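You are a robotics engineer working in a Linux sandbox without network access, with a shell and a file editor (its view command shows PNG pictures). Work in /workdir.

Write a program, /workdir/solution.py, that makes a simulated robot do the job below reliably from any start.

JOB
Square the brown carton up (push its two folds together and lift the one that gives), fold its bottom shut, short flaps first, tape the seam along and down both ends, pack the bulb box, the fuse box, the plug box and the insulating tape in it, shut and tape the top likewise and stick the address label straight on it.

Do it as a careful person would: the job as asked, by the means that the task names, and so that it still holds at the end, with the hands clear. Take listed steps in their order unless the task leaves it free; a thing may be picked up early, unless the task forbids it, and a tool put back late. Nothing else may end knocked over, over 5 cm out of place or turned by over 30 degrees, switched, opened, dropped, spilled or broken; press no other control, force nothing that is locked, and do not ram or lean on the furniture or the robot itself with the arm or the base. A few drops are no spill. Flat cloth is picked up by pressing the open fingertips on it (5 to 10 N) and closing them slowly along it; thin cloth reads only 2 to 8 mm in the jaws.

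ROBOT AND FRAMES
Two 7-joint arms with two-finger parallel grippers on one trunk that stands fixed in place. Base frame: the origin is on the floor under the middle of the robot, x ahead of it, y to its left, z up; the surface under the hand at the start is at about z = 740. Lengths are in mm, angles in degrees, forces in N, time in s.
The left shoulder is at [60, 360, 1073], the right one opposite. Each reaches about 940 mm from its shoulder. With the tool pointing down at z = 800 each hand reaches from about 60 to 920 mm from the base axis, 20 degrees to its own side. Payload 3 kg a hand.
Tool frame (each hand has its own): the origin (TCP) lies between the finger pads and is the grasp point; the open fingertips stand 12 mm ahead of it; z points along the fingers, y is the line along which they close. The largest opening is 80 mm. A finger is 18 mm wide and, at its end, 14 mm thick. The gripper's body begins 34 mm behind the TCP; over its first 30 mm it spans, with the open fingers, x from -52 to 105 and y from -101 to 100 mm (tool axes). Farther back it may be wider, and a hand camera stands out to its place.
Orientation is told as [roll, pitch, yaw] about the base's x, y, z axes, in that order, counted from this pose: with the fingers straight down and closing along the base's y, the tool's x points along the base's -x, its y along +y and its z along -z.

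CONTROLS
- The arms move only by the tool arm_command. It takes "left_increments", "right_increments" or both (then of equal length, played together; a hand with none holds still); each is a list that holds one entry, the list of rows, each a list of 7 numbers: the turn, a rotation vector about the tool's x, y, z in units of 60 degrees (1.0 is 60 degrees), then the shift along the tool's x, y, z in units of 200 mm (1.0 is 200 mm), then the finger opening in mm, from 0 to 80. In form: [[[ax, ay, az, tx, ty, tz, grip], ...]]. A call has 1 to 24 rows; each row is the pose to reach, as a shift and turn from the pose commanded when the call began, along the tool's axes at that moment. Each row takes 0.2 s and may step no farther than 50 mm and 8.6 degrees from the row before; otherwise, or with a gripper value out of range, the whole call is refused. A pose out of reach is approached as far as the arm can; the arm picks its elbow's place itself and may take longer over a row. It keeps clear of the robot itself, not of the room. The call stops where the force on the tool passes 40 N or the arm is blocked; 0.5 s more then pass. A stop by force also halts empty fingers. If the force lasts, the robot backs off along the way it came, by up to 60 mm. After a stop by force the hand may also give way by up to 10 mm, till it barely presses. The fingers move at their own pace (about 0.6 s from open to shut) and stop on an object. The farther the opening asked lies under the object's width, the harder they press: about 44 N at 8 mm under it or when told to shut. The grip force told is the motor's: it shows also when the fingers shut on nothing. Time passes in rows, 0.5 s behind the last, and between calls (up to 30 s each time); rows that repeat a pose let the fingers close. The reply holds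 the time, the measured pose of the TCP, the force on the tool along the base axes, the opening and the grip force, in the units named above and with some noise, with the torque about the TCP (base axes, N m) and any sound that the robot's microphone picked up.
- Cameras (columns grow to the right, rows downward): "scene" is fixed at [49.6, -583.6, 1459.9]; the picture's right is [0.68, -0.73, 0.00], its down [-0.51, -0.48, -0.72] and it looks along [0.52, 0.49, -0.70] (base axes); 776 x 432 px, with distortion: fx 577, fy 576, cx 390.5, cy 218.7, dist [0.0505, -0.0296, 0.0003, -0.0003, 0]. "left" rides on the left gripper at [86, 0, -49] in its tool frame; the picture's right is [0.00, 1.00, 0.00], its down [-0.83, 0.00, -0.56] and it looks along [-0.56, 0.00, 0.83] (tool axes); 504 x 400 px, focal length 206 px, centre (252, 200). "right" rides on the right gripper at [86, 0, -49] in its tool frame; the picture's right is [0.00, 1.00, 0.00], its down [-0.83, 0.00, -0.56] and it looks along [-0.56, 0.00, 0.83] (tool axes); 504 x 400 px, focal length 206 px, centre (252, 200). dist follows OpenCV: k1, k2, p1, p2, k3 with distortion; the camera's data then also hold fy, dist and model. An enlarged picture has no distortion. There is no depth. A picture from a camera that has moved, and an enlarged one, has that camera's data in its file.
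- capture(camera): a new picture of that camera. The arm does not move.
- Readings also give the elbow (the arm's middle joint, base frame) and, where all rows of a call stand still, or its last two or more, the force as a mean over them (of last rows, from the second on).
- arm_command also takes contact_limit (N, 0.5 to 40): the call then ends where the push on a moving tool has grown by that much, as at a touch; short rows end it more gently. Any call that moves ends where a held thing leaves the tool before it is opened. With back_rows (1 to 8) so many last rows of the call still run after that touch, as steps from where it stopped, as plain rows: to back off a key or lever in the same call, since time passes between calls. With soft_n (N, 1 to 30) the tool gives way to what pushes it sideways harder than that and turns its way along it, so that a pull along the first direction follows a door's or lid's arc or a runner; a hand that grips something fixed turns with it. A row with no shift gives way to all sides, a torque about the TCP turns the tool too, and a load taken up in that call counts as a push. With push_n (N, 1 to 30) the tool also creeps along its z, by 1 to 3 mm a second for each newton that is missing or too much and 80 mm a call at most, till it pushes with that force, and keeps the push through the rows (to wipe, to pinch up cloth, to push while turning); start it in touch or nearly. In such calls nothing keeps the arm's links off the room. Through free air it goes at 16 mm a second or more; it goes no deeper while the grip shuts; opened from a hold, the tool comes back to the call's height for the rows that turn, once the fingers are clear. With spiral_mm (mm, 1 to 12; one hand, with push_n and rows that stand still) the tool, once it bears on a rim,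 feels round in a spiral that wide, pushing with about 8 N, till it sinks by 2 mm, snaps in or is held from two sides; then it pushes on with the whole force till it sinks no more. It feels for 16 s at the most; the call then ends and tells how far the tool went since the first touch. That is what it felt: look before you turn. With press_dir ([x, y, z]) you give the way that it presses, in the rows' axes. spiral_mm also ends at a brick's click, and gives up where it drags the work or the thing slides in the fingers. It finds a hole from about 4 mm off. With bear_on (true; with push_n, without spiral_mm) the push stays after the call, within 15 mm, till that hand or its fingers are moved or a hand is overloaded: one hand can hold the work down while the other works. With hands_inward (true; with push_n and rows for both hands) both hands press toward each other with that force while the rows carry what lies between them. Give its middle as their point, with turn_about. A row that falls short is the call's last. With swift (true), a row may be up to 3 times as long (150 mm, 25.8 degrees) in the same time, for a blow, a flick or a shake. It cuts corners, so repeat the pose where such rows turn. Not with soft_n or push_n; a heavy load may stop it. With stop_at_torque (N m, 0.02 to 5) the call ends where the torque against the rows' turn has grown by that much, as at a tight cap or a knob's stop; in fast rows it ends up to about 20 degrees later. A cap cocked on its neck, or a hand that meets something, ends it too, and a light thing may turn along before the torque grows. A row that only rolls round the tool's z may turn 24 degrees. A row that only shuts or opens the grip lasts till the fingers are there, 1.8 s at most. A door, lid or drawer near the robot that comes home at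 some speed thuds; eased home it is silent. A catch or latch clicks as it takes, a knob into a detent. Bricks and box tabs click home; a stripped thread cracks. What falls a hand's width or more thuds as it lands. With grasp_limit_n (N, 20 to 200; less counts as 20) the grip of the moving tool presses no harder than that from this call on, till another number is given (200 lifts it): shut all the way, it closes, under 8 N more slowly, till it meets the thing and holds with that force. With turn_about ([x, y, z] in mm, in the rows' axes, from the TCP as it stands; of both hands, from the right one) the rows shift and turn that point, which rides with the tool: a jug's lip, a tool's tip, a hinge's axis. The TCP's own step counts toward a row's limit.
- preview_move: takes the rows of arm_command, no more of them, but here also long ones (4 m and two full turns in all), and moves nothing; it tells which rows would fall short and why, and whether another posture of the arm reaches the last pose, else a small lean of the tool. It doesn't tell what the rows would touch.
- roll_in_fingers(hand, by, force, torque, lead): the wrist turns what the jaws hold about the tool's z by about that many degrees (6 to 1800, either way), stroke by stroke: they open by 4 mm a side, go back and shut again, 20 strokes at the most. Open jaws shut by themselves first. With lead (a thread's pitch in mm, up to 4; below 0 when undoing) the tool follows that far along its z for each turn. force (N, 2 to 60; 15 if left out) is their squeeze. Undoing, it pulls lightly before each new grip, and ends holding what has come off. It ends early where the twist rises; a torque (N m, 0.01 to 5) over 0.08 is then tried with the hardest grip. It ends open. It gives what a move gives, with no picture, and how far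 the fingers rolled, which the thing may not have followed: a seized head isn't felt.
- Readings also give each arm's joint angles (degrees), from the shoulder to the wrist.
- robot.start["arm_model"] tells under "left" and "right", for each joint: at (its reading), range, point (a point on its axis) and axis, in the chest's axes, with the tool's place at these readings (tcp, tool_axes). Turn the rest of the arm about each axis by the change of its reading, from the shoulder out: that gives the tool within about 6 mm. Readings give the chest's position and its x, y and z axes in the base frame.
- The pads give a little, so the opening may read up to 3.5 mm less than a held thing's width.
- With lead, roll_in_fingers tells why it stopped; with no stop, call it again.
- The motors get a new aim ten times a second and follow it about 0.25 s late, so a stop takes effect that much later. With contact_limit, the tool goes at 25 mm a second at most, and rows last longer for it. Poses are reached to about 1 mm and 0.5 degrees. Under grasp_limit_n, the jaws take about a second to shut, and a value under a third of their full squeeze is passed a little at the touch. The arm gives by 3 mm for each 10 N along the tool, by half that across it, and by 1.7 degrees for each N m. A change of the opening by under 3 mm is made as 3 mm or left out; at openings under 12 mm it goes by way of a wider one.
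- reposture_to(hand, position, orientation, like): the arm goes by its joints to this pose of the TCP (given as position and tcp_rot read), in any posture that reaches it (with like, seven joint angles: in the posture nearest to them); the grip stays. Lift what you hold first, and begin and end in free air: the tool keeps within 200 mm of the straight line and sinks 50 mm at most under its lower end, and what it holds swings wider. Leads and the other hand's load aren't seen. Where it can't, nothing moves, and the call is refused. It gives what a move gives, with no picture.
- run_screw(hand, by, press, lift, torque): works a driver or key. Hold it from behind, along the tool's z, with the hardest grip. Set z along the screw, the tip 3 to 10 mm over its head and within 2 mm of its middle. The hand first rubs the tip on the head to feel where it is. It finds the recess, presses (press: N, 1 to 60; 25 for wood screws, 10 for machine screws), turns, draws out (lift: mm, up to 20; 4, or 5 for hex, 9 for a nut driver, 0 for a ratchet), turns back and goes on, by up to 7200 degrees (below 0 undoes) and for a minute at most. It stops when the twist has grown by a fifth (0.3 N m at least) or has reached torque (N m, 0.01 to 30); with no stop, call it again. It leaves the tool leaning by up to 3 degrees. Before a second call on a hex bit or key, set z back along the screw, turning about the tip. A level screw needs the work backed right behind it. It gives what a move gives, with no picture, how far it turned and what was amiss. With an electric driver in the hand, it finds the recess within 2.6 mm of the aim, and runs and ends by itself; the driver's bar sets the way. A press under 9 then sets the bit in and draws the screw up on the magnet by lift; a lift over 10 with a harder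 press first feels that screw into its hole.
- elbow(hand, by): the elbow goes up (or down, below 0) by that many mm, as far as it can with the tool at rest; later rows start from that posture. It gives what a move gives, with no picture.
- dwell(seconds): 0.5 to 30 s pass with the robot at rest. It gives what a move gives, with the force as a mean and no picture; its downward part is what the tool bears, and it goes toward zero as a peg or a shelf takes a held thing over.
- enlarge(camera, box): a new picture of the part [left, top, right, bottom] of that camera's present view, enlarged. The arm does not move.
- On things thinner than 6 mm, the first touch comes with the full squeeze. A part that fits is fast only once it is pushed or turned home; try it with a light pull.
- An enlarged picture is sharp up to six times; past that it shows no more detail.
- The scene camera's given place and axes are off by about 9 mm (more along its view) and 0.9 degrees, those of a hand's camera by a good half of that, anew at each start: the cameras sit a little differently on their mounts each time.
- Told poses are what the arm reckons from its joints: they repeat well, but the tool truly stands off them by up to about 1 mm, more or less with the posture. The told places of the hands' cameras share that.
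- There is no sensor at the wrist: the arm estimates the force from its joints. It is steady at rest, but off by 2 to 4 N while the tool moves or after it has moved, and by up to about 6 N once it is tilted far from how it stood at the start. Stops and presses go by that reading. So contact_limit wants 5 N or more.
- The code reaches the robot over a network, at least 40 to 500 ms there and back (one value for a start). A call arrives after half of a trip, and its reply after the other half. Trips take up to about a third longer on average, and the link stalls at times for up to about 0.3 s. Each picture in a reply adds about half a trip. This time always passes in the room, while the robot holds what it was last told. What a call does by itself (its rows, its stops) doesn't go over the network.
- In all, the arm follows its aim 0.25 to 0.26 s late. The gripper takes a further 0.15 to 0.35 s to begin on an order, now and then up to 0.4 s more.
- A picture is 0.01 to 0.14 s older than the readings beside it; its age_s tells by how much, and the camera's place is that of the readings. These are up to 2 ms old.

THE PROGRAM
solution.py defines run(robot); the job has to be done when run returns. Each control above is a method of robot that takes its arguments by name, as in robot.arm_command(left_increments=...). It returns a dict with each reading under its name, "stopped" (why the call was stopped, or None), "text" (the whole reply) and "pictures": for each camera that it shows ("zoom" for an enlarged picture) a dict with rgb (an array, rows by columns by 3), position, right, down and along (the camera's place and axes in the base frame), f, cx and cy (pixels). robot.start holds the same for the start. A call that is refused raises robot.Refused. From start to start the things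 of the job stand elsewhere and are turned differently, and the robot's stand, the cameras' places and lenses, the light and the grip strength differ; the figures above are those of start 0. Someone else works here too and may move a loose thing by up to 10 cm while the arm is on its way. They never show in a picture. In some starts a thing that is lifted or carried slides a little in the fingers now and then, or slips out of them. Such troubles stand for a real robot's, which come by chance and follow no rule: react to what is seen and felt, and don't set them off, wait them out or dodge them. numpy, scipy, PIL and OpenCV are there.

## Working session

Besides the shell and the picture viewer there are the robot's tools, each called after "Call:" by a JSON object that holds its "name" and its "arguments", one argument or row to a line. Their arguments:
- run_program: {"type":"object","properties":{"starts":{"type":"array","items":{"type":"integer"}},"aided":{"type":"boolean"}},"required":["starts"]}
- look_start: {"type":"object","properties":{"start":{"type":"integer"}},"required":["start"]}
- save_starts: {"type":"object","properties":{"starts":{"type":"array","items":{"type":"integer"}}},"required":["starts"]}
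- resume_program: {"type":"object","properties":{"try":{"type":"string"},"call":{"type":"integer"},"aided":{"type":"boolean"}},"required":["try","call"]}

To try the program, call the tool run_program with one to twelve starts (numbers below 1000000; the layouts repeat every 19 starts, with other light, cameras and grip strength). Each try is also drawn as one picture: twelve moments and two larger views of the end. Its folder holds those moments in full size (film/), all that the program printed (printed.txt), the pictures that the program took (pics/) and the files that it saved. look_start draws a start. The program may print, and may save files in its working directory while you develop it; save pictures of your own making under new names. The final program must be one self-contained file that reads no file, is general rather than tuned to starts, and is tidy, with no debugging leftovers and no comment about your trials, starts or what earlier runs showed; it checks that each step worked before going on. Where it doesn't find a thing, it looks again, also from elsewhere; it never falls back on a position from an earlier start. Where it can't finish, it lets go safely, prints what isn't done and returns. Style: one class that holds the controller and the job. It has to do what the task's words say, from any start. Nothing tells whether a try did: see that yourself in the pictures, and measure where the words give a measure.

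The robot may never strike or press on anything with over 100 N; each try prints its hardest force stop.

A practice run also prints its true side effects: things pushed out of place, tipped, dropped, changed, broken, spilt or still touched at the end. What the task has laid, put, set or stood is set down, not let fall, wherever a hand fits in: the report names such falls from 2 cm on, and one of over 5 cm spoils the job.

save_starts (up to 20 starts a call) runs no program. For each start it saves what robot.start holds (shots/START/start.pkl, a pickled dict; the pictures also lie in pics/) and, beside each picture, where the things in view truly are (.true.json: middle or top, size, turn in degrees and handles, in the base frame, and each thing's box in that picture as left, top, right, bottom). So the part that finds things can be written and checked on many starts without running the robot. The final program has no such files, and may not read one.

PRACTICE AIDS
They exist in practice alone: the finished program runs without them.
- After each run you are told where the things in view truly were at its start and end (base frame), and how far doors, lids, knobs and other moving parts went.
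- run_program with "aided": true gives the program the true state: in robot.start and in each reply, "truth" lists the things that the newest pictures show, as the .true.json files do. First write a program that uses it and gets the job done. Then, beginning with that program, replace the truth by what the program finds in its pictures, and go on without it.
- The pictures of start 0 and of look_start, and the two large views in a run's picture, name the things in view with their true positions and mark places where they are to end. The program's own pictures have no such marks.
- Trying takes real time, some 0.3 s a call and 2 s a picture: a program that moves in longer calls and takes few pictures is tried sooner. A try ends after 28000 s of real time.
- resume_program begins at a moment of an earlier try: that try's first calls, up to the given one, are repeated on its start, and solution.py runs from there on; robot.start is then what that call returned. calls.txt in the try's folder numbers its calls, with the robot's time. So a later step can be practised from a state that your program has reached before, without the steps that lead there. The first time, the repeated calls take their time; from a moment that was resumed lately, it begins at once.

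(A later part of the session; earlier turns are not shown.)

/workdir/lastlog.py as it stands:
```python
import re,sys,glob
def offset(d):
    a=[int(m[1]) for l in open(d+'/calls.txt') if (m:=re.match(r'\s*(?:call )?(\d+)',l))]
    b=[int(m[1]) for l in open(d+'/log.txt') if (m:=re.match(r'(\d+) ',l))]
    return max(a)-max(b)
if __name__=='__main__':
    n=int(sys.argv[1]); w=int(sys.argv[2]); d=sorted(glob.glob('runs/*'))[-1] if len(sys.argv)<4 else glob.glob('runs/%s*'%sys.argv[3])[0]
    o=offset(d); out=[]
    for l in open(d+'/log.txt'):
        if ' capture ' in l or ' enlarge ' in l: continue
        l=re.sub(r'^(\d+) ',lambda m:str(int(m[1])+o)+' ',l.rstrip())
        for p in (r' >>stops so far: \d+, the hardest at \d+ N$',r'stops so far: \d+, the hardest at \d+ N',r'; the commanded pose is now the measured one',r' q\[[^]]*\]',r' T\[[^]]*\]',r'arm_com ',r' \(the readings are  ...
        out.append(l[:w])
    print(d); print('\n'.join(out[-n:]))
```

```bash
cd /workdir && cat base.py dbg.py sq.py pr.py
```

```text
import numpy as np
import cv2
from scipy.spatial.transform import Rotation as Rot

R0 = np.diag([-1.0, 1.0, -1.0])
UP = np.array([0.0, 0.0, 1.0])
def V(*a): return np.array(a, float)
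def unit(v): 
    v=np.asarray(v,float); return v/np.linalg.norm(v)
def rpy(r=0, p=0, y=0):
    return Rot.from_euler('xyz', [r, p, y], degrees=True).as_matrix() @ R0
def to_rpy(R): return Rot.from_matrix(R @ R0).as_euler('xyz', degrees=True)
def rot(axis, deg): return Rot.from_rotvec(unit(axis)*np.radians(deg)).as_matrix()
def frame(z, y):
    z=unit(z); y=np.asarray(y,float); y=unit(y-z*(y@z)); return np.column_stack([np.cross(y,z),y,z])
def frame_zx(z, x):
    z=unit(z); x=np.asarray(x,float); x=unit(x-z*(x@z)); return np.column_stack([x,np.cross(z,x),z])

class Base:
    def __init__(s, robot):
        s.robot=robot; s.last=robot.start
        s.cmd={h:s.pose(h) for h in ('left','right')}
        s.grip={h:min(80.,float(s.last[h+'_gripper_width'])) for h in ('left','right')}
    def pose(s,h):
        return V(*s.last[h+'_position']), rpy(*s.last[h+'_tcp_rot'])
    def say(s,tag=''):
        r=s.last
        print(tag,'t',r['time'],r['stopped'] or '', *[f"\n   {h[0]} {r[h+'_position']} {r[h+'_tcp_rot']} F{r[h+'_force']} T{r[h+'_torque']} w{r[h+'_gripper_width']} g{r[h+'_grip_force']} q{[int(x) for x in r[h+'_joint angles']]}" for h in ('left','right')])
    def send(s, paths, **kw):
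        """paths: hand -> list of (p,R,grip), one per row"""
        n=max(len(p) for p in paths.values())
        paths={h:p+[p[-1]]*(n-len(p)) for h,p in paths.items()}
        for i in range(0,n,24):
            args={}
            for h,path in paths.items():
                p0,Ra=s.cmd[h]
                args[h+'_increments']=[[[*map(float,np.degrees(Rot.from_matrix(Ra.T@R).as_rotvec())/60),*map(float,Ra.T@(p-p0)/200),float(g)] for p,R,g in path[i:i+24]]]
            s.last=s.robot.arm_command(**args,**kw)
            bad=bool(s.last['stopped']) or 'out of reach' in s.last['text'] or 'short' in s.last['text']
            for h,path in paths.items():
                p,R,g=path[min(n,i+24)-1]
                s.cmd[h]=s.pose(h) if bad or 'push_n' in kw or 'soft_n' in kw else (p,R); s.grip[h]=g
            if bad: return False
        return True
    def go(s, step=40, turn=8, hold=0, kw={}, **goals):
        """goals: hand=(p,R,grip) or list of such; None keeps"""
        goals={h:(g if isinstance(g,list) else [g]) for h,g in goals.items()}
        K=max(len(g) for g in goals.values())
        cur={h:(*s.cmd[h],s.grip[h]) for h in goals}
        paths={h:[] for h in goals}
        for k in range(K):
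            nxt={}; n=1
            for h,g in goals.items():
                w=g[min(k,len(g)-1)]; w=tuple(w)+(None,)*(3-len(w))
                nxt[h]=tuple(c if x is None else x for x,c in zip(w,cur[h]))
                d=np.linalg.norm(nxt[h][0]-cur[h][0]); a=np.degrees(Rot.from_matrix(cur[h][1].T@nxt[h][1]).magnitude())
                n=max(n,int(np.ceil(d/step)),int(np.ceil(a/turn)))
            for h in goals:
                rv=Rot.from_matrix(cur[h][1].T@nxt[h][1]).as_rotvec()
                for i in range(1,n+1):
                    t=i/n
                    paths[h].append((cur[h][0]+t*(np.asarray(nxt[h][0],float)-cur[h][0]),cur[h][1]@Rot.from_rotvec(rv*t).as_matrix(),nxt[h][2]))
            cur=nxt
        for h in paths: paths[h]+= [paths[h][-1]]*hold
        return s.send(paths,**kw)
    def repost(s,h,like,p=None,R=None):
        p=s.cmd[h][0] if p is None else p; R=s.cmd[h][1] if R is None else R
        s.last=s.robot.reposture_to(hand=h,position=[float(x) for x in p],orientation=[float(x) for x in to_rpy(R)],like=[float(x) for x in like]); s.cmd[h]=(p,R)
    def cap(s,c):
        return s.robot.capture(camera=c)['pictures'][c]
    def zoom(s,c,box):
        return s.robot.enlarge(camera=c,box=box)['pictures']['zoom']

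def project(pic,P):
    d=np.asarray(P,float)-pic['position']
    z=d@pic['along']; x=d@pic['right']/z; y=d@pic['down']/z
    if 'dist' in pic:
        k1,k2,p1,p2,k3=pic['dist'][:5]; r=x*x+y*y; k=1+r*(k1+r*(k2+r*k3))
        x,y=x*k+2*p1*x*y+p2*(r+2*x*x), y*k+p1*(r+2*y*y)+2*p2*x*y
    return np.stack([pic['cx']+pic['f']*x,pic['cy']+pic.get('fy',pic['f'])*y],-1)
def backproject(pic,uv,n,d):
    """pixel to the plane n.x=d"""
    uv=np.asarray(uv,float); x=(uv[...,0]-pic['cx'])/pic['f']; y=(uv[...,1]-pic['cy'])/pic.get('fy',pic['f'])
    r=np.asarray(pic['along'])+x[...,None]*np.asarray(pic['right'])+y[...,None]*np.asarray(pic['down'])
    return np.asarray(pic['position'])+r*((d-np.asarray(pic['position'])@n)/(r@n))[...,None]
import pickle, json
class Logged:
    """development wrapper: logs every call"""
    def __init__(s,robot):
        s._r=robot; s.start=robot.start; s.Refused=robot.Refused; s.f=open('log.txt','w'); s.n=0; s.truth={}; s.rec=[]
        s._t(robot.start)
    def _t(s,r):
        t=r.get('truth')
        if t:
            for x in (t['things'] if isinstance(t,dict) else t): s.truth[x['name'].replace('brown carton ','')]=dict(x,n=s.n)
    def note(s,*a): print('#',*a,file=s.f,flush=True)
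    def __getattr__(s,name):
        fn=getattr(s._r,name)
        def call(**kw):
            s.n+=1
            try: r=fn(**kw)
            except Exception as e:
                print(s.n,name,'EXC',e,file=s.f,flush=True); raise
            s._t(r)
            hs=[h for h in ('left','right') if h+'_increments' in kw or kw.get('hand')==h] or (['left','right'] if name=='dwell' else [])
            o={k:v for k,v in kw.items() if 'incr' not in k}
            line=f"{s.n} {name[:7]} t{r.get('time')} {o or ''} {r.get('stopped') or ''}"
            if name!='preview_move':
                for h in hs: line+=f" |{h[0]} {r[h+'_position']} {r[h+'_tcp_rot']} F{r[h+'_force']} T{r[h+'_torque']} w{r[h+'_gripper_width']} g{r[h+'_grip_force']:.0f} q{[int(x) for x in r[h+'_joint angles']]}".replace(', ',' ')
            extra=[l for l in r['text'].split('\n') if l and not l.startswith(('time','left_','right_','chest','left joints','right joints','truth'))]
            if extra and name not in('capture','enlarge'): line+=' >>'+' / '.join(extra)[:400]
            print(line,file=s.f,flush=True)
            return r
        return call
    def ang(s): return {k:v['now'] for k,v in s.truth.items() if 'now' in v}
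def carton_frame(L):
    t=L.truth['inside']; a=np.radians(t['yaw']); ex=V(np.cos(a),np.sin(a),0); ey=np.cross(UP,ex)
    c=V(*t['top'])+45*ey; c[2]=740
    return c,ex,ey
def peek(s,cam='scene',tag=''):
    s.cap(cam); L=s.robot; T={k:v for k,v in L.truth.items() if v['n']==L.n}
    sh=lambda k:''.join(w[0] for w in k.split()[:2])
    c=T.get('brown carton'); w=[(sh(k),v['centre']) for k,v in T.items() if k.endswith('wall')][:2]
    L.note(tag,' '.join(f"{sh(k)}{v['now']:.0f}" for k,v in sorted(T.items()) if 'now' in v), (c['centre'],c['yaw'],c['tilt']) if c else '',w)
def look(s,h,target,dist,az,el,half=50,safe=900,cap=False):
    a=np.radians(az); e=np.radians(el)
    along=V(np.cos(a)*np.cos(e),np.sin(a)*np.cos(e),-np.sin(e)); right=V(-np.sin(a),np.cos(a),0); down=np.cross(along,right)
    Rc=np.column_stack([right,down,along]); Tc=np.column_stack([[0,1,0],unit([-0.8269,0,-0.5623]),unit([-0.5623,0,0.8269])])
    R=Rc@Tc.T; p=target-dist*along-R@V(86,0,-49)
    q=s.cmd[h][0].copy(); q[2]=max(q[2],safe); q2=p.copy(); q2[2]=max(p[2],safe)
    s.go(**{h:[(q,None),(q2,R),(p,R)]})
    zoom_at(s,h,target,half)
def zoom_at(s,h,target,half):
    if h=='scene': pic=s.robot.start['pictures'].get('scene') or s.cap('scene')
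    else:
        p,R=s.pose(h); pic=dict(position=p+R@V(86,0,-49),right=R@V(0,1,0),down=R@V(-.8269,0,-.5623),along=R@V(-.5623,0,.8269),f=206.2,cx=252,cy=200)
    u=project(pic,target); r=half*pic['f']/((target-pic['position'])@pic['along'])
    W,H=pic['cx']*2,pic['cy']*2; k=W/H; r=min(r,H/2-3)
    u=np.clip(u,[r*k+1,r+1],[W-r*k-8,H-r-6])
    return s.zoom(h,[u[0]-r*k,u[1]-r,u[0]+r*k,u[1]+r])
def cam_pose(target,dist,az,el):
    a=np.radians(az); e=np.radians(el)
    along=V(np.cos(a)*np.cos(e),np.sin(a)*np.cos(e),-np.sin(e)); right=V(-np.sin(a),np.cos(a),0); down=np.cross(along,right)
    Rc=np.column_stack([right,down,along]); Tc=np.column_stack([[0,1,0],unit([-0.8269,0,-0.5623]),unit([-0.5623,0,0.8269])])
    R=Rc@Tc.T; return target-dist*along-R@V(86,0,-49),R
class Abort(Exception): pass
def must(ok):
    if not ok: raise Abort()
def run(robot):
    L=Logged(robot); s=Base(L)
    try: main(s,L)
    except Abort: L.note('ABORT'); peek(s)
def fold_pose(c,ex,th,de,bl,br,F,s1):
    a=np.radians(th-de); d=np.radians(de); r=np.radians(th)
    P1=c+ex*s1+UP*(3.2+0.5*np.sin(d)); P0=P1+220*(-ex*np.cos(d)+UP*np.sin(d)); P2=P1+150*(ex*np.cos(a)+UP*np.sin(a))
    out=[]
    for P,b,sg,e in ((P0,bl,1,9.5),(P2,br,-1,5)):
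        b=np.radians(b); n=sg*ex*np.cos(b)+UP*np.sin(b); z=sg*ex*np.sin(b)-UP*np.cos(b)
        p=P-n*(8.7+3.3*min(1,np.sin(min(r,np.pi/2))*1.3))-z*e+unit(P2-P0)*sg*F/2.75
        out.append((p,frame_zx(z,-n),40))
    return out
def open_up(s,c,ex):
    l,r=fold_pose(c,ex,2,0,0,0,-16,110)
    s.go(left=(l[0]+UP*150,*l[1:]),right=(r[0]+UP*150,*r[1:]))
    s.go(step=25,left=l,right=(r[0]-UP*0,))
    l,r=fold_pose(c,ex,2,0,0,0,31,110)
    s.go(step=3,left=l,right=(r[0]-UP*0,))
    def seq(rows,step=8):
        P=[fold_pose(c,ex,*x) for x in rows]
        s.go(step=step,turn=4,left=[p[0] for p in P],right=[p[1] for p in P],hold=0)
    seq([(4,0,0,0,31,110),(7,0,0,0,28,110),(10,0,0,0,22,110),(15,1,0,0,14,110),(20,2,0,0,8,110)],4)
    seq([(30,5,3,0,5,120),(40,8,6,0,3,135),(50,12,10,0,2,150),(60,17,14,0,2,165),(70,22,18,0,2,180),(80,27,22,0,1,195),(90,32,26,0,1,210)])
    seq([(100,35,30,0,1,225),(110,38,35,0,1,240),(120,40,40,0,1,250)])
    return seq
D=lambda a:V(np.cos(np.radians(a)),np.sin(np.radians(a)),0)
def pad_pose(C,ex,sg,half,b,tilt,off,flip=False):
    """C carton centre, off: contact offset from centre in the hand's tilted frame (ahead, up)"""
    n=-sg*ex; b=np.radians(b); z=n*np.sin(b)-UP*np.cos(b); y=n*np.cos(b)+UP*np.sin(b)
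    k=(1 if sg>0 else -1)*(-1 if flip else 1); Q=rot(-ex,tilt)
    R=Q@frame(z,y*k); return C+Q@(np.cross(UP,ex)*off[0]+UP*off[1])+sg*ex*half-R@V(0,-40*k,12),R,80
HS=(('left',-1),('right',1))
def both(s,f,rows,**k): must(s.go(**{h:[f(sg,*r) for r in rows] for h,sg in HS},**k))
def turn90(s,C0,a0,C1,a1,t0=-15,b=40,up=47,H=109.5,lift=45):
    off=V(-up*np.sin(np.radians(t0)),up*np.cos(np.radians(t0)))
    f=lambda sg,C,a,half,t:pad_pose(C,D(a),sg,half,b,t,off)
    both(s,f,[(C0+UP*100,a0,128,t0),(C0,a0,128,t0)],step=30)
    both(s,f,[(C0,a0,H,t0)],step=4,hold=2)
    rows=[(C0+UP*25,a0,H,t0)]
    for k in np.arange(1,10)/9:
        t=np.radians(90*k); C=C0+(C1-C0)*k
        C[2]=740+(C0[2]-740)*np.cos(t)+(C1[2]-740)*np.sin(t)+(22 if k<1 else 10); rows.append((C,a0+(a1-a0)*k,H,t0+90*k))
    both(s,f,rows,step=20,turn=5); peek(s,'scene','air')
    both(s,f,[(C1,a1,H,t0+90)],step=4,hold=1)
    both(s,f,[(C1,a1,126,t0+90)],step=5)
    both(s,f,[(C1+UP*150,a1,135,t0+90),(C1+UP*200,a1,150,t0+45),(C1+UP*200,a1,170,0)],step=30)
def flap_pose(C,ex,sg,half,phi,r,b,gap=0):
    """C: hinge-level centre; inner finger's tip on the flap's outer face at radius r"""
    n=-sg*ex; p=np.radians(phi); bb=np.radians(b)
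    d=n*np.sin(p)+UP*np.cos(p); o=-n*np.cos(p)+UP*np.sin(p)
    z=n*np.sin(bb)-UP*np.cos(bb); y=n*np.cos(bb)+UP*np.sin(bb); k=1 if sg>0 else -1
    R=frame(z,y*k); e=40+(12 if y@o<0 else 0)
    return C+sg*ex*half+d*r+o*(1.75+gap)-z*12-y*e,R,80
def long_pose(C,ex,sg,phi,r,gap=0,beta=28,off=25,near='left'):
    """closed fingers on a long flap; left hand (sg=-1) takes the near flap"""
    m=np.cross(UP,ex)*(1 if sg<0 else -1)   # inward normal of this hand's flap
    n=-sg*ex; p=np.radians(phi); b=np.radians(beta)
    d=m*np.sin(p)+UP*np.cos(p); o=-m*np.cos(p)+UP*np.sin(p)
    R=frame_zx(n*np.sin(b)-UP*np.cos(b),-n*np.cos(b)-UP*np.sin(b))
    return C-m*76.75+sg*ex*off+d*r+o*(1.75+gap)-m*12-R@V(9,0,12),R,0
```

```bash
cd /workdir && cat tp.py pk.py lb.py jm.py
```

```text
def gun_pose(Pr,T,th,g=0):
    t=np.radians(th); u=-UP*np.cos(t)+T*np.sin(t); v=-T*np.cos(t)-UP*np.sin(t)
    return Pr-194.2*u+36.5*v,np.column_stack([-u,v,np.cross(-u,v)]),0
def lean_pose(P,az,beta,grip):
    """fingertips' low edge at P, hand leaning toward az, camera on the low side"""
    n=-D(az); b=np.radians(beta); R=frame_zx(n*np.sin(b)-UP*np.cos(b),-n*np.cos(b)-UP*np.sin(b))
    return P-R@V(9,0,12),R,grip
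def pinch_yaw(s,h,C0,a0,side,C1,da,ztop,yaw0):
    """side: +1 pinch the flap on the ey side"""
    def P(k,dz,g):
        a=a0+da*k; C=C0+(C1-C0)*k; p=C+D(a+90)*side*76.75; p[2]=ztop-20+dz
        return p,rpy(0,0,yaw0+da*k),g
    must(s.go(**{h:[P(0,70,40)]})); must(s.go(step=20,**{h:P(0,0,40)})); must(s.go(hold=4,**{h:P(0,0,0)}))
    must(s.go(step=12,turn=4,**{h:[P(k,2,0) for k in np.arange(11)/10]+[P(1,0,0)]}))
    must(s.go(hold=3,**{h:P(1,0,40)})); must(s.go(step=25,**{h:P(1,70,40)}))
def fetch_gun(s,c,yaw):
    R=rpy(0,0,yaw); p=c-55*D(yaw)-18*D(yaw+90)
    must(s.go(right=[(V(*p[:2],1080),R,60),(p+UP*60,R)])); must(s.go(step=15,right=(p,R))); must(s.go(right=(p,R,0),hold=5))
    must(s.go(step=25,right=(p+UP*330,R)))
def press_pose(top,T,s,z,al,th,N):
    """roller on the point s along / z above the top's middle, surface normal al degrees from up toward T"""
    a=np.radians(al); n=UP*np.cos(a)+T*np.sin(a); P=top+T*s+UP*z+12*n
    e=unit(P-gun_pose(P,T,th)[0]); d=N*(0.4*(n@e)*e+2.0*(n-(n@e)*e))
    return gun_pose(P-d,T,th)
def return_gun(s,c,yaw):
    R=rpy(0,0,yaw); p=c-55*D(yaw)-18*D(yaw+90)
    must(s.go(right=[(p+UP*300,R),(p+UP*30,R)])); must(s.go(step=5,right=(p,R),hold=2)); must(s.go(right=(p,R,60),hold=3)); must(s.go(step=25,right=(p+UP*250,R)))
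def flip90(s,C0,a0,C1,a1,w,ext,t0=55,b=55,H=73.5,lift=10):
    """top goes toward the robot; w: contact from the centre (ahead, up) at the start"""
    t=np.radians(t0); off=(w[0]*np.cos(t)-w[1]*np.sin(t),w[0]*np.sin(t)+w[1]*np.cos(t))
    f=lambda sg,C,a,half,t:pad_pose(C,D(a-90),sg,half,b,t,off)
    both(s,f,[(C0+UP*80,a0,100,t0),(C0,a0,95,t0)],step=30)
    both(s,f,[(C0,a0,H,t0)],step=4,hold=2)
    rows=[(C0+UP*lift,a0,H,t0)]
    for k in np.arange(1,19)/18:
        t=np.radians(90*k); C=C0+(C1-C0)*k
        C[2]=740+ext[0]*np.cos(t)+ext[1]*np.sin(t)+lift; rows.append((C,a0+(a1-a0)*k,H,t0-90*k))
    both(s,f,rows[:10],step=20,turn=5); peek(s,'scene','air')
    both(s,f,rows[10:],step=20,turn=5); peek(s,'scene','air')
    both(s,f,[(C1,a1,H,t0-90)],step=4,hold=1)
    both(s,f,[(C1,a1,92,t0-90)],step=5)
    both(s,f,[(C1+UP*40-D(a1)*30,a1,100,t0-90),(C1+UP*130+D(a1)*20,a1,130,t0-60)],step=30)
def stroke(s,top,a,like=[-48,55,70,85,38,82,83]):
    T=-D(a); G=lambda x,z,th:gun_pose(top+T*x+UP*z,T,th); Q=lambda *r:press_pose(top,T,*r)
    H=lambda x,dz,az:lean_pose(top+T*x+UP*dz,a+az,28,80)
    s.repost('right',like,*G(-140,110,5)[:2])
    must(s.go(left=H(50,90,126))); must(s.go(step=8,left=H(50,-1.5,126),hold=2)); peek(s,'scene','held')
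    th=8
    must(s.go(step=15,right=[G(-140,40,th),G(-135,-55,th)]))
    must(s.go(step=3,right=Q(-113.5,-55,-90,th,8),hold=3))
    must(s.go(step=5,right=Q(-113.5,-8,-90,th,8),hold=2))
    must(s.go(step=3,right=G(-112,14,th),hold=2))
    must(s.go(step=12,turn=4,right=G(-95,13,-11),hold=2))
    must(s.go(step=2,right=Q(-93,0,0,-11,10),hold=2))
    must(s.go(step=6,right=Q(-55,0,0,-11,10),hold=2))
    must(s.go(step=5,left=H(50,20,126),hold=2)); peek(s,'scene','released')
    p,R,g=H(0,60,100); must(s.go(left=(p+D(a+90)*150,R)))
    for x,t in((0,-20),(50,-35),(100,-50)): must(s.go(step=10,turn=3,right=Q(x,0,0,t,10 if t>-30 else 7),hold=2))
    must(s.go(left=H(-60,50,80))); must(s.go(step=6,left=H(-60,-3,80),hold=2)); peek(s,'scene','held')
    for x,z in((110,7),(128,7),(144,7),(140,-8),(125,-12),(115,-12)): must(s.go(step=4,right=G(x,z,-50),hold=2))
    must(s.go(step=5,right=G(115,-60,-50),hold=2)); peek(s,'scene','end')
    for x,t in((150,-50),(180,-40),(205,-25),(230,-12),(255,0)): must(s.go(step=10,turn=3,right=G(x,-58,t),hold=1))
    must(s.go(step=25,right=G(250,120,0)))
    p,R=s.cmd['left']; must(s.go(step=15,left=(p+UP*130,R)))
def hook_pose(C,ex,sg,half,phi,r,b,gap=0):
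    n=-sg*ex; p=np.radians(phi); bb=np.radians(b)
    d=n*np.sin(p)+UP*np.cos(p); o=-n*np.cos(p)+UP*np.sin(p)
    z=n*np.sin(bb)-UP*np.cos(bb); y=n*np.cos(bb)+UP*np.sin(bb); k=1 if sg>0 else -1
    return C+sg*ex*half+d*r-o*(1.75+gap)-z*12-y*40,frame(z,y*k),80
def pitched(yaw,p): return rpy(0,0,yaw)@rot([0,1,0],p)
def pack(s,L,name,yaw,off,p,w,Cc,a,c,zb):
    """yaw: tool yaw at the grasp; off: TCP from the item's centre along tool x; c: item centre left of the carton's middle; zb: level of its bottom"""
    t=L.truth[name]; h=t['size'][2]; X=-D(yaw); R=pitched(yaw,p); up=h-4
    P=V(*t['centre'][:2],740+up)+X*off
    must(s.go(right=(V(500,-100,990),rpy(0,0,10))))
    must(s.go(right=[(V(*P[:2],980),R,min(80,w+25)),(P+UP*40,R)])); must(s.go(step=10,right=(P,R))); must(s.go(hold=5,right=(P,R,0),kw=dict(grasp_limit_n=20)))
    must(s.go(step=30,right=(V(*P[:2],990),R)))
    must(s.go(right=(V(500,-100,990),pitched(10,p))))
    R=pitched(a-90,p); Q=Cc+D(a+90)*(c+off); Q[2]=zb+up
    must(s.go(right=(V(*Q[:2],990),R)))
    must(s.go(step=10,right=(Q+UP*2,R),hold=2,kw=dict(contact_limit=8))); peek(s,'scene',name)
    must(s.go(hold=3,right=(Q+UP*2,R,min(80,w+14)))); must(s.go(step=20,right=(V(*Q[:2],990),R))); peek(s)
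    L.note(L.truth[name]['centre'],L.truth[name]['yaw'],L.truth[name]['tilt'])
def label_pose(tip,az,p,k=1,g=0):
    z=D(az)*np.cos(np.radians(p))-UP*np.sin(np.radians(p)); y=D(az)*np.sin(np.radians(p))+UP*np.cos(np.radians(p))
    return tip-12*z,frame(z,y*k),g
def rodr(a,t):
    K=np.array([[0,-a[2],a[1]],[a[2],0,-a[0]],[-a[1],a[0],0]]); return np.eye(3)+np.sin(t)*K+(1-np.cos(t))*K@K
class Arm:
    def __init__(s,start,h):
        m=start['arm_model'][h]; A=np.array(start['chest axes']).T; o=V(*start['chest position'])
        s.at=V(*m['at']); s.ax=np.array([unit(A@a) for a in m['axis']]); s.pt=np.array([o+A@p for p in m['point']])
        s.tcp=o+A@m['tcp']; s.R=A@np.array(m['tool_axes']).T; s.lo,s.hi=np.array(m['range']).T
    def fk(s,q):
        R=np.eye(3); t=np.zeros(3); ax=[];pt=[]
        for i in range(7):
            ax.append(R@s.ax[i]); pt.append(R@s.pt[i]+t)
            Ri=rodr(s.ax[i],np.radians(q[i]-s.at[i])); t=t+R@(s.pt[i]-Ri@s.pt[i]); R=R@Ri
        return R@s.tcp+t,R@s.R,np.array(ax),np.array(pt)
    def ik(s,p,R,q,it=40,avoid=1.0):
        q=q.copy()
        for k in range(it):
            P,Q,ax,pt=s.fk(q)
            e=np.r_[(p-P)/300,Rot.from_matrix(R@Q.T).as_rotvec()]
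            J=np.vstack([np.cross(ax,P-pt).T/300,ax.T])
            Ji=J.T@np.linalg.inv(J@J.T+1e-4*np.eye(6))
            g=np.exp(-(q-s.lo)/12)-np.exp(-(s.hi-q)/12)
            dq=Ji@e+(np.eye(7)-Ji@J)@g*avoid*(k<it-5)
            dq*=min(1,0.3/(np.abs(dq).max()+1e-9))
            q=np.clip(q+np.degrees(dq),s.lo,s.hi)
            if np.linalg.norm(e)<1e-3 and np.abs(dq).max()<2e-3: break
        P,Q,ax,pt=s.fk(q)
        return q,np.linalg.norm(p-P)+3*np.degrees(Rot.from_matrix(R@Q.T).magnitude())
def jmove(s,h,like,p,R,stp=35):
    A=Arm(s.robot.start,h); q0=V(*s.last[h+'_joint angles']); q1,e=A.ik(p,R,V(*like),avoid=0); n=int(np.abs(q1-q0).max()/stp)+1; s0=s.cmd[h][0]
    for i in range(1,n+1):
        q=q0+(q1-q0)*i/n; P,Q=A.fk(q)[:2]
        P=P*0+s0+(p-s0)*i/n
        if i==n: Q=R
        s.repost(h,q,P,Q)
```

```bash
cd /workdir && cat kin.py dry.py world.py
```

```text
import numpy as np, pickle, re, glob
from base import *
def rodr(a,t):
    K=np.array([[0,-a[2],a[1]],[a[2],0,-a[0]],[-a[1],a[0],0]]); return np.eye(3)+np.sin(t)*K+(1-np.cos(t))*K@K
class Arm:
    def __init__(s,start,h):
        m=start['arm_model'][h]; A=np.array(start['chest axes']).T; o=V(*start['chest position'])
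        s.at=V(*m['at']); s.ax=np.array([unit(A@a) for a in m['axis']]); s.pt=np.array([o+A@p for p in m['point']])
        s.tcp=o+A@m['tcp']; s.R=A@np.array(m['tool_axes']).T; s.lo,s.hi=np.array(m['range']).T
    def fk(s,q):
        R=np.eye(3); t=np.zeros(3); ax=[];pt=[]
        for i in range(7):
            ax.append(R@s.ax[i]); pt.append(R@s.pt[i]+t)
            Ri=rodr(s.ax[i],np.radians(q[i]-s.at[i])); t=t+R@(s.pt[i]-Ri@s.pt[i]); R=R@Ri
        return R@s.tcp+t,R@s.R,np.array(ax),np.array(pt)
    def ik(s,p,R,q,it=40,avoid=1.0):
        q=q.copy()
        for k in range(it):
            P,Q,ax,pt=s.fk(q)
            e=np.r_[(p-P)/300,Rot.from_matrix(R@Q.T).as_rotvec()]
            J=np.vstack([np.cross(ax,P-pt).T/300,ax.T])
            Ji=J.T@np.linalg.inv(J@J.T+1e-4*np.eye(6))
            g=np.exp(-(q-s.lo)/12)-np.exp(-(s.hi-q)/12)
            dq=Ji@e+(np.eye(7)-Ji@J)@g*avoid*(k<it-5)
            dq*=min(1,0.3/(np.abs(dq).max()+1e-9))
            q=np.clip(q+np.degrees(dq),s.lo,s.hi)
            if np.linalg.norm(e)<1e-3 and np.abs(dq).max()<2e-3: break
        P,Q,ax,pt=s.fk(q)
        return q,np.linalg.norm(p-P)+3*np.degrees(Rot.from_matrix(R@Q.T).magnitude())
    def margin(s,q): return np.minimum(q-s.lo,s.hi-q)
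    def track(s,poses,q=None,avoid=0.3):
        q=s.at.copy() if q is None else q; out=[]
        p0,Ra=s.fk(q)[:2]
        for p,R,*_ in poses:
            rv=Rot.from_matrix(Ra.T@R).as_rotvec(); n=int(max(np.linalg.norm(p-p0)/60,np.linalg.norm(rv)/0.25))+1
            for i in range(1,n+1): q,e=s.ik(p0+(p-p0)*i/n,Ra@Rot.from_rotvec(rv*i/n).as_matrix(),q,it=14 if i<n else 30,avoid=avoid)
            out.append((q,e)); p0,Ra=p,R
        return out
ST=pickle.load(open('shots/15/start.pkl','rb')); ARM={h:Arm(ST,h) for h in('left','right')}
def report(h,poses,q=None):
    for (q,e),P in zip(ARM[h].track(poses,q),poses):
        pt=ARM[h].fk(q)[3]
        print(h[0],P[0].round(),to_rpy(P[1]).round(),'q',q.round().astype(int),'err %.0f'%e,'marg %.0f'%ARM[h].margin(q).min(),'elbow',pt[3].round(),'wrist',pt[5].round())
from world import things
def hand_spheres(g):
    S=[]
    for k in(-1,1):
        S+=[(0,k*(g/2+6),3,10),(0,k*(g/2+16),-24,12),(0,k*92,-46,15),(0,k*70,-130,26)]
    S+=[(0,y,z,22) for y in(-82,-41,0,41,82) for z in(-55,-82)]
    S+=[(-42,0,-62,24),(92,0,-65,22),(55,0,-82,10),(0,0,-130,48),(0,0,-185,52),(0,0,-240,52)]
    return np.array(S,float)
def boxdist(P,b):
    c,half,R=b; d=np.abs((P-c)@R)-half
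    return np.linalg.norm(np.maximum(d,0),axis=-1)+np.minimum(d.max(-1),0)
def obstacles(T):
    O={'table':(V(600,0,640),V(1000,1000,100),np.eye(3))}
    for n,t in T.items():
        if n.startswith(('brown','address')) or 'size' not in t: continue
        R=rot(UP,t['yaw']); c=V(*t['centre'])
        if n=='red tape gun':
            O['roll']=(c+R@V(35,7,0),V(50,50,29),R); O['handle']=(c+R@V(-94,-18,0),V(62,12,16),R); O['nose']=(c+R@V(120,-40,0),V(34,24,29),R)
        elif n=='carton leaflet':
            Rt=R@rot([1,0,0],-28); O['leaflet']=(c+R@V(0,-22,0),V(210,4,150),Rt)
        else: O[n]=(c,V(*t['size'])/2,R)
    return O
def clearance(h,p,R,g,q,O):
    S=hand_spheres(g); P=p+S[:,:3]@R.T; r=S[:,3]
    if q is not None:
        pt=ARM[h].fk(q)[3]; P=np.vstack([P,pt[5],pt[5]*.7+pt[3]*.3,pt[5]*.35+pt[3]*.65,pt[3]]); r=np.r_[r,70,60,60,70]
    out=[]
    for n,b in O.items():
        d=boxdist(P,b)-r; out.append((round(d.min()),n,int(d.argmin())))
    return sorted(out)[:2]
def arm_spheres(h,q,g=60):
    p,R,ax,pt=ARM[h].fk(q); S=hand_spheres(g); P=[p+S[:,:3]@R.T]; r=[S[:,3]]
    t=np.linspace(0,1,6)[:,None]
    P+=[pt[5]*t+pt[3]*(1-t),pt[0]*t+pt[2]*(1-t),pt[0]-UP*333*t]; r+=[np.full(6,62),np.full(6,70),np.full(6,75)]
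    return np.vstack(P),np.concatenate(r)
def armgap(ql,qr):
    a,ra=arm_spheres('left',ql); b,rb=arm_spheres('right',qr)
    return (np.linalg.norm(a[:,None]-b[None],axis=-1)-ra[:,None]-rb[None]).min()
def check(seqs,O,q0={},tags=None):
    res={h:ARM[h].track(P,q0.get(h),avoid=0.5) for h,P in seqs.items()}
    for i in range(len(next(iter(seqs.values())))):
        line=f'{tags[i] if tags else i}: '
        for h in seqs:
            q,e=res[h][i]; p,R,g=seqs[h][i]
            line+=f"{h[0]} q{q.round().astype(int)} e{e:.0f} m{ARM[h].margin(q).min():.0f} {clearance(h,p,R,g,q,O)} | "
        if len(seqs)==2: line+='gap %.0f'%armgap(res['left'][i][0],res['right'][i][0])
        print(line)
"""dry run of solution.py on the kinematic model: python3 dry.py run call [start]"""
import sys,re,glob,io,builtins,numpy as np,pickle
from kin import *
import kin
from lastlog import offset
import os
PARENT=[(x.split(':')[0],int(x.split(':')[1])) for x in os.environ.get('PAR','').split()]
def state(run,call):
    q={h:ARM[h].at.copy() for h in ARM}; w={h:80. for h in ARM}
    if run=='-': return q,w
    d=glob.glob('runs/%s*'%run)[0]; call-=offset(d)
    if PARENT: q,w=state(*PARENT.pop())
    for l in open(d+'/log.txt'):
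        m=re.match(r'(\d+) ',l)
        if not m or int(m[1])>call: continue
        for m in re.finditer(r'\|([lr]) .*? w([\d.-]+) g\S+ q\[([^]]*)\]',l):
            h='left' if m[1]=='l' else 'right'; q[h]=V(*map(float,m[3].split())); w[h]=float(m[2])
    return q,w
class Fake:
    class Refused(Exception): pass
    def __init__(s,q,w,T):
        s.q=q; s.w=w; s.O=obstacles(T); s.P={h:ARM[h].fk(q[h])[:2] for h in q}; s.n=0; s.t=0; s.start=s.reply(); s.start['arm_model']=ST['arm_model']
    def reply(s):
        r=dict(time=round(s.t,1),stopped=None,text='',pictures={})
        for h in s.q:
            r.update({h+'_position':list(s.P[h][0].round(1)),h+'_tcp_rot':list(to_rpy(s.P[h][1]).round(2)),h+'_force':[0,0,0],h+'_torque':[0,0,0],h+'_gripper_width':s.w[h],h+'_grip_force':0,h+'_joint angles':list(s.q[h])})
        r['chest position']=ST['chest position']; r['chest axes']=ST['chest axes']
        return r
    def arm_command(s,**k):
        s.n+=1; P0=dict(s.P); worst={}; gap=1e9
        rows={h:k[h+'_increments'][0] for h in s.q if h+'_increments' in k}; N=len(next(iter(rows.values()))); s.t+=N*.2+.6
        for i in range(N):
            for h in rows:
                a=V(*rows[h][i]); p=P0[h][0]+P0[h][1]@a[3:6]*200; R=P0[h][1]@Rot.from_rotvec(np.radians(a[:3]*60)).as_matrix()
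                if np.linalg.norm(p-s.P[h][0])>50.01 or np.degrees(Rot.from_matrix(R@s.P[h][1].T).magnitude())>8.61: print('STEP too long',s.n,i)
                s.q[h],e=ARM[h].ik(p,R,s.q[h],it=14,avoid=.3); s.P[h]=(p,R); s.w[h]=a[6]
                m=ARM[h].margin(s.q[h]); c=clearance(h,p,R,a[6],s.q[h],s.O)[0]
                o=worst.setdefault(h,[0,(999,0),(999,'')]); o[0]=max(o[0],e); o[1]=min(o[1],(m.min(),int(m.argmin())+1)); o[2]=min(o[2],c[:2])
            gap=min(gap,armgap(s.q['left'],s.q['right']))
        if ALL or gap<15 or any(o[0]>2 or o[1][0]<4 or o[2][0]<3 for o in worst.values()):
            print(s.n,'gap %.0f'%gap,*[f"| {h[0]} {s.P[h][0].round()} {to_rpy(s.P[h][1]).round()} err {o[0]:.0f} marg {o[1][0]:.0f}(j{o[1][1]}) clear {o[2]} q{s.q[h].round().astype(int)}" for h,o in worst.items()])
        return s.reply()
    def reposture_to(s,hand,position,orientation,like=None):
        s.n+=1; s.t+=3; p=V(*position); R=rpy(*orientation); s.q[hand],e=ARM[hand].ik(p,R,V(*like),avoid=0); s.P[hand]=(p,R); print(s.n,'reposture',e,s.q[hand].round()); return s.reply()
    def dwell(s,seconds): s.n+=1; s.t+=seconds; return s.reply()
    def capture(s,camera): s.n+=1; r=s.reply(); r['pictures']={camera:ST['pictures'][camera]}; return r
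    def enlarge(s,camera,box): s.n+=1; r=s.reply(); r['pictures']={'zoom':None}; return r
if __name__=='__main__':
    ALL='all' in sys.argv; a=[x for x in sys.argv[1:] if x!='all']
    q,w=state(a[0],int(a[1])); F=Fake(q,w,things(int(a[2]) if len(a)>2 else 15))
    G={}; exec(open('solution.py').read().replace("open('log.txt','w')","open('/tmp/drylog.txt','w')"),G); G['DRY']=True; G['Logged']._t=lambda s,r:s.truth.update({k.replace('brown carton ',''):dict(v,n=-1) for k,v in things(15).items()}); G['run'](F); print('dry ok',F.n,'calls',round(F.t),'s')
import json,glob,numpy as np
def things(s):
    T={}
    for f in sorted(glob.glob(f'shots/{s}/pics/*.true.json')):
        for t in json.load(open(f))['things']: T[t['name']]=t
    T.update(json.load(open('extra.json')).get(str(s),{}))
    return T
if __name__=='__main__':
    names=set()
    for s in range(19):
        T=things(s); names|={n for n in T if not n.startswith('brown')}
        g=lambda n:(f"{T[n]['centre'][0]:.0f},{T[n]['centre'][1]:.0f},{T[n]['yaw']:.0f}" if n in T else '-').ljust(14)
        print(str(s).ljust(2),*[g(n) for n in('brown carton','red tape gun','label feeder','carton leaflet','bulb box','fuse box','plug box','insulating tape')])
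    print(names)
    for s in range(19):
        T=things(s)
        for n in list(names):
            if n in T: print({k:v for k,v in T[n].items() if k!='box'}); names.discard(n)
```

```bash
cd /workdir && for r in 014 030 033 034; do echo "=== $r"; sed -n '/^def main/,$p' runs/${r}_start15/solution.py; done
```

```text
=== 014
=== 030
def main(s,L):
    C1=V(415,-290,865); a=-76
    turn90(s,V(442,-297,818.5),-85,C1,a)
    peek(s,'scene','stood'); peek(s,'left')
    C=V(415,-290,911.5); f=lambda sg,phi,r,b,gap=0:flap_pose(C,D(a),sg,111.75,phi,r,b,gap)
    both(s,f,[(0,130,30,25),(0,50,30,15)],step=25)
    both(s,f,[(p,50,30) for p in range(0,91,10)],step=8); peek(s,'scene','at 90')
    both(s,f,[(p,50,30) for p in range(80,19,-10)],step=8); peek(s,'scene','back')
    both(s,f,[(p,50-max(0,p-90)*.2,30) for p in range(30,131,10)],step=8); peek(s,'scene','at 130')
    both(s,f,[(p,45,30) for p in range(120,49,-10)],step=8); peek(s,'scene','back')
=== 033
def main(s,L):
    a=-75.5; s.grip={'left':80,'right':80}
    C=V(414.5,-289,912); f=lambda sg,phi,r,b,gap=0:flap_pose(C,D(a),sg,111.75,phi,r,b,gap)
    both(s,f,[(p,48-max(0,p-90)*.15,15) for p in range(70,151,10)],step=12); peek(s,'scene','150')
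    L.dwell(seconds=15)
    both(s,f,[(p,45,15) for p in range(140,64,-15)],step=12); peek(s,'scene','back')
    both(s,f,[(50,50,20),(10,150,30,0)],step=25)
    C=V(414.5,-289,916); g=lambda sg,phi,r,gap=0:long_pose(C,D(a),sg,phi,r,gap)
    must(s.go(**{h:(g(sg,0,160,15)[0]+D(a)*sg*90,g(sg,0,160,15)[1],0) for h,sg in HS}))
    both(s,g,[(0,160,15),(0,58,12)],step=25)
    both(s,g,[(p,58) for p in range(0,31,10)],step=6); peek(s,'scene','30')
    both(s,g,[(p,55) for p in range(40,61,10)],step=6); peek(s,'scene','60')
    both(s,g,[(p,45) for p in range(70,91,10)],step=6,hold=2); peek(s,'scene','90')
    L.dwell(seconds=15)
    both(s,g,[(p,50) for p in range(80,29,-10)],step=8); peek(s,'scene','back')
=== 034
def main(s,L):
    C0=V(414,-289,0); C1=V(500,-245,0); a=18
    must(s.go(left=(V(450,60,1100),rpy(0,0,0))))
    pinch_yaw(s,'right',C0,-75,1,C1,a-180+75,991,105); peek(s,'scene','yawed')
    C=C1+UP*916; f=lambda sg,phi,r,b,gap=0:flap_pose(C,D(a-90),sg,76.75,phi,r,b,gap)
    both(s,f,[(0,150,42,25),(0,52,42,15)],step=30)
    both(s,f,[(p,52-p/9,42) for p in range(0,91,10)],step=8); peek(s,'scene','at 90')
    L.dwell(seconds=12)
    both(s,f,[(75,45,42),(60,48,42),(45,50,42,5),(20,150,42,20)],step=15); peek(s,'scene','back')
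    T=-D(a); top=C1+UP*917.7
    must(s.go(left=(V(450,60,1100),rpy(0,0,0))))
    fetch_gun(s,V(517,-577,769),11)
    must(s.go(right=[(V(520,-480,1150),rpy(45,0,11)),gun_pose(top-T*150+UP*60,T,5)]))
    H=lambda dz:lean_pose(top+T*50+UP*dz,a+126,28,80)
    must(s.go(left=H(90))); must(s.go(step=8,left=H(-1.5),hold=2)); peek(s,'scene','held')
    must(s.go(step=15,right=gun_pose(top-T*140-UP*55,T,5)))
    for d in (0,4,8): must(s.go(step=3,right=gun_pose(top-T*(125.5-d)-UP*55,T,5),hold=2))
    peek(s,'scene','touch'); s.cap('left')
    for z in (-40,-25,-10): must(s.go(step=3,right=gun_pose(top-T*(125.5-8)+UP*z,T,5),hold=2))
    s.cap('left')
```

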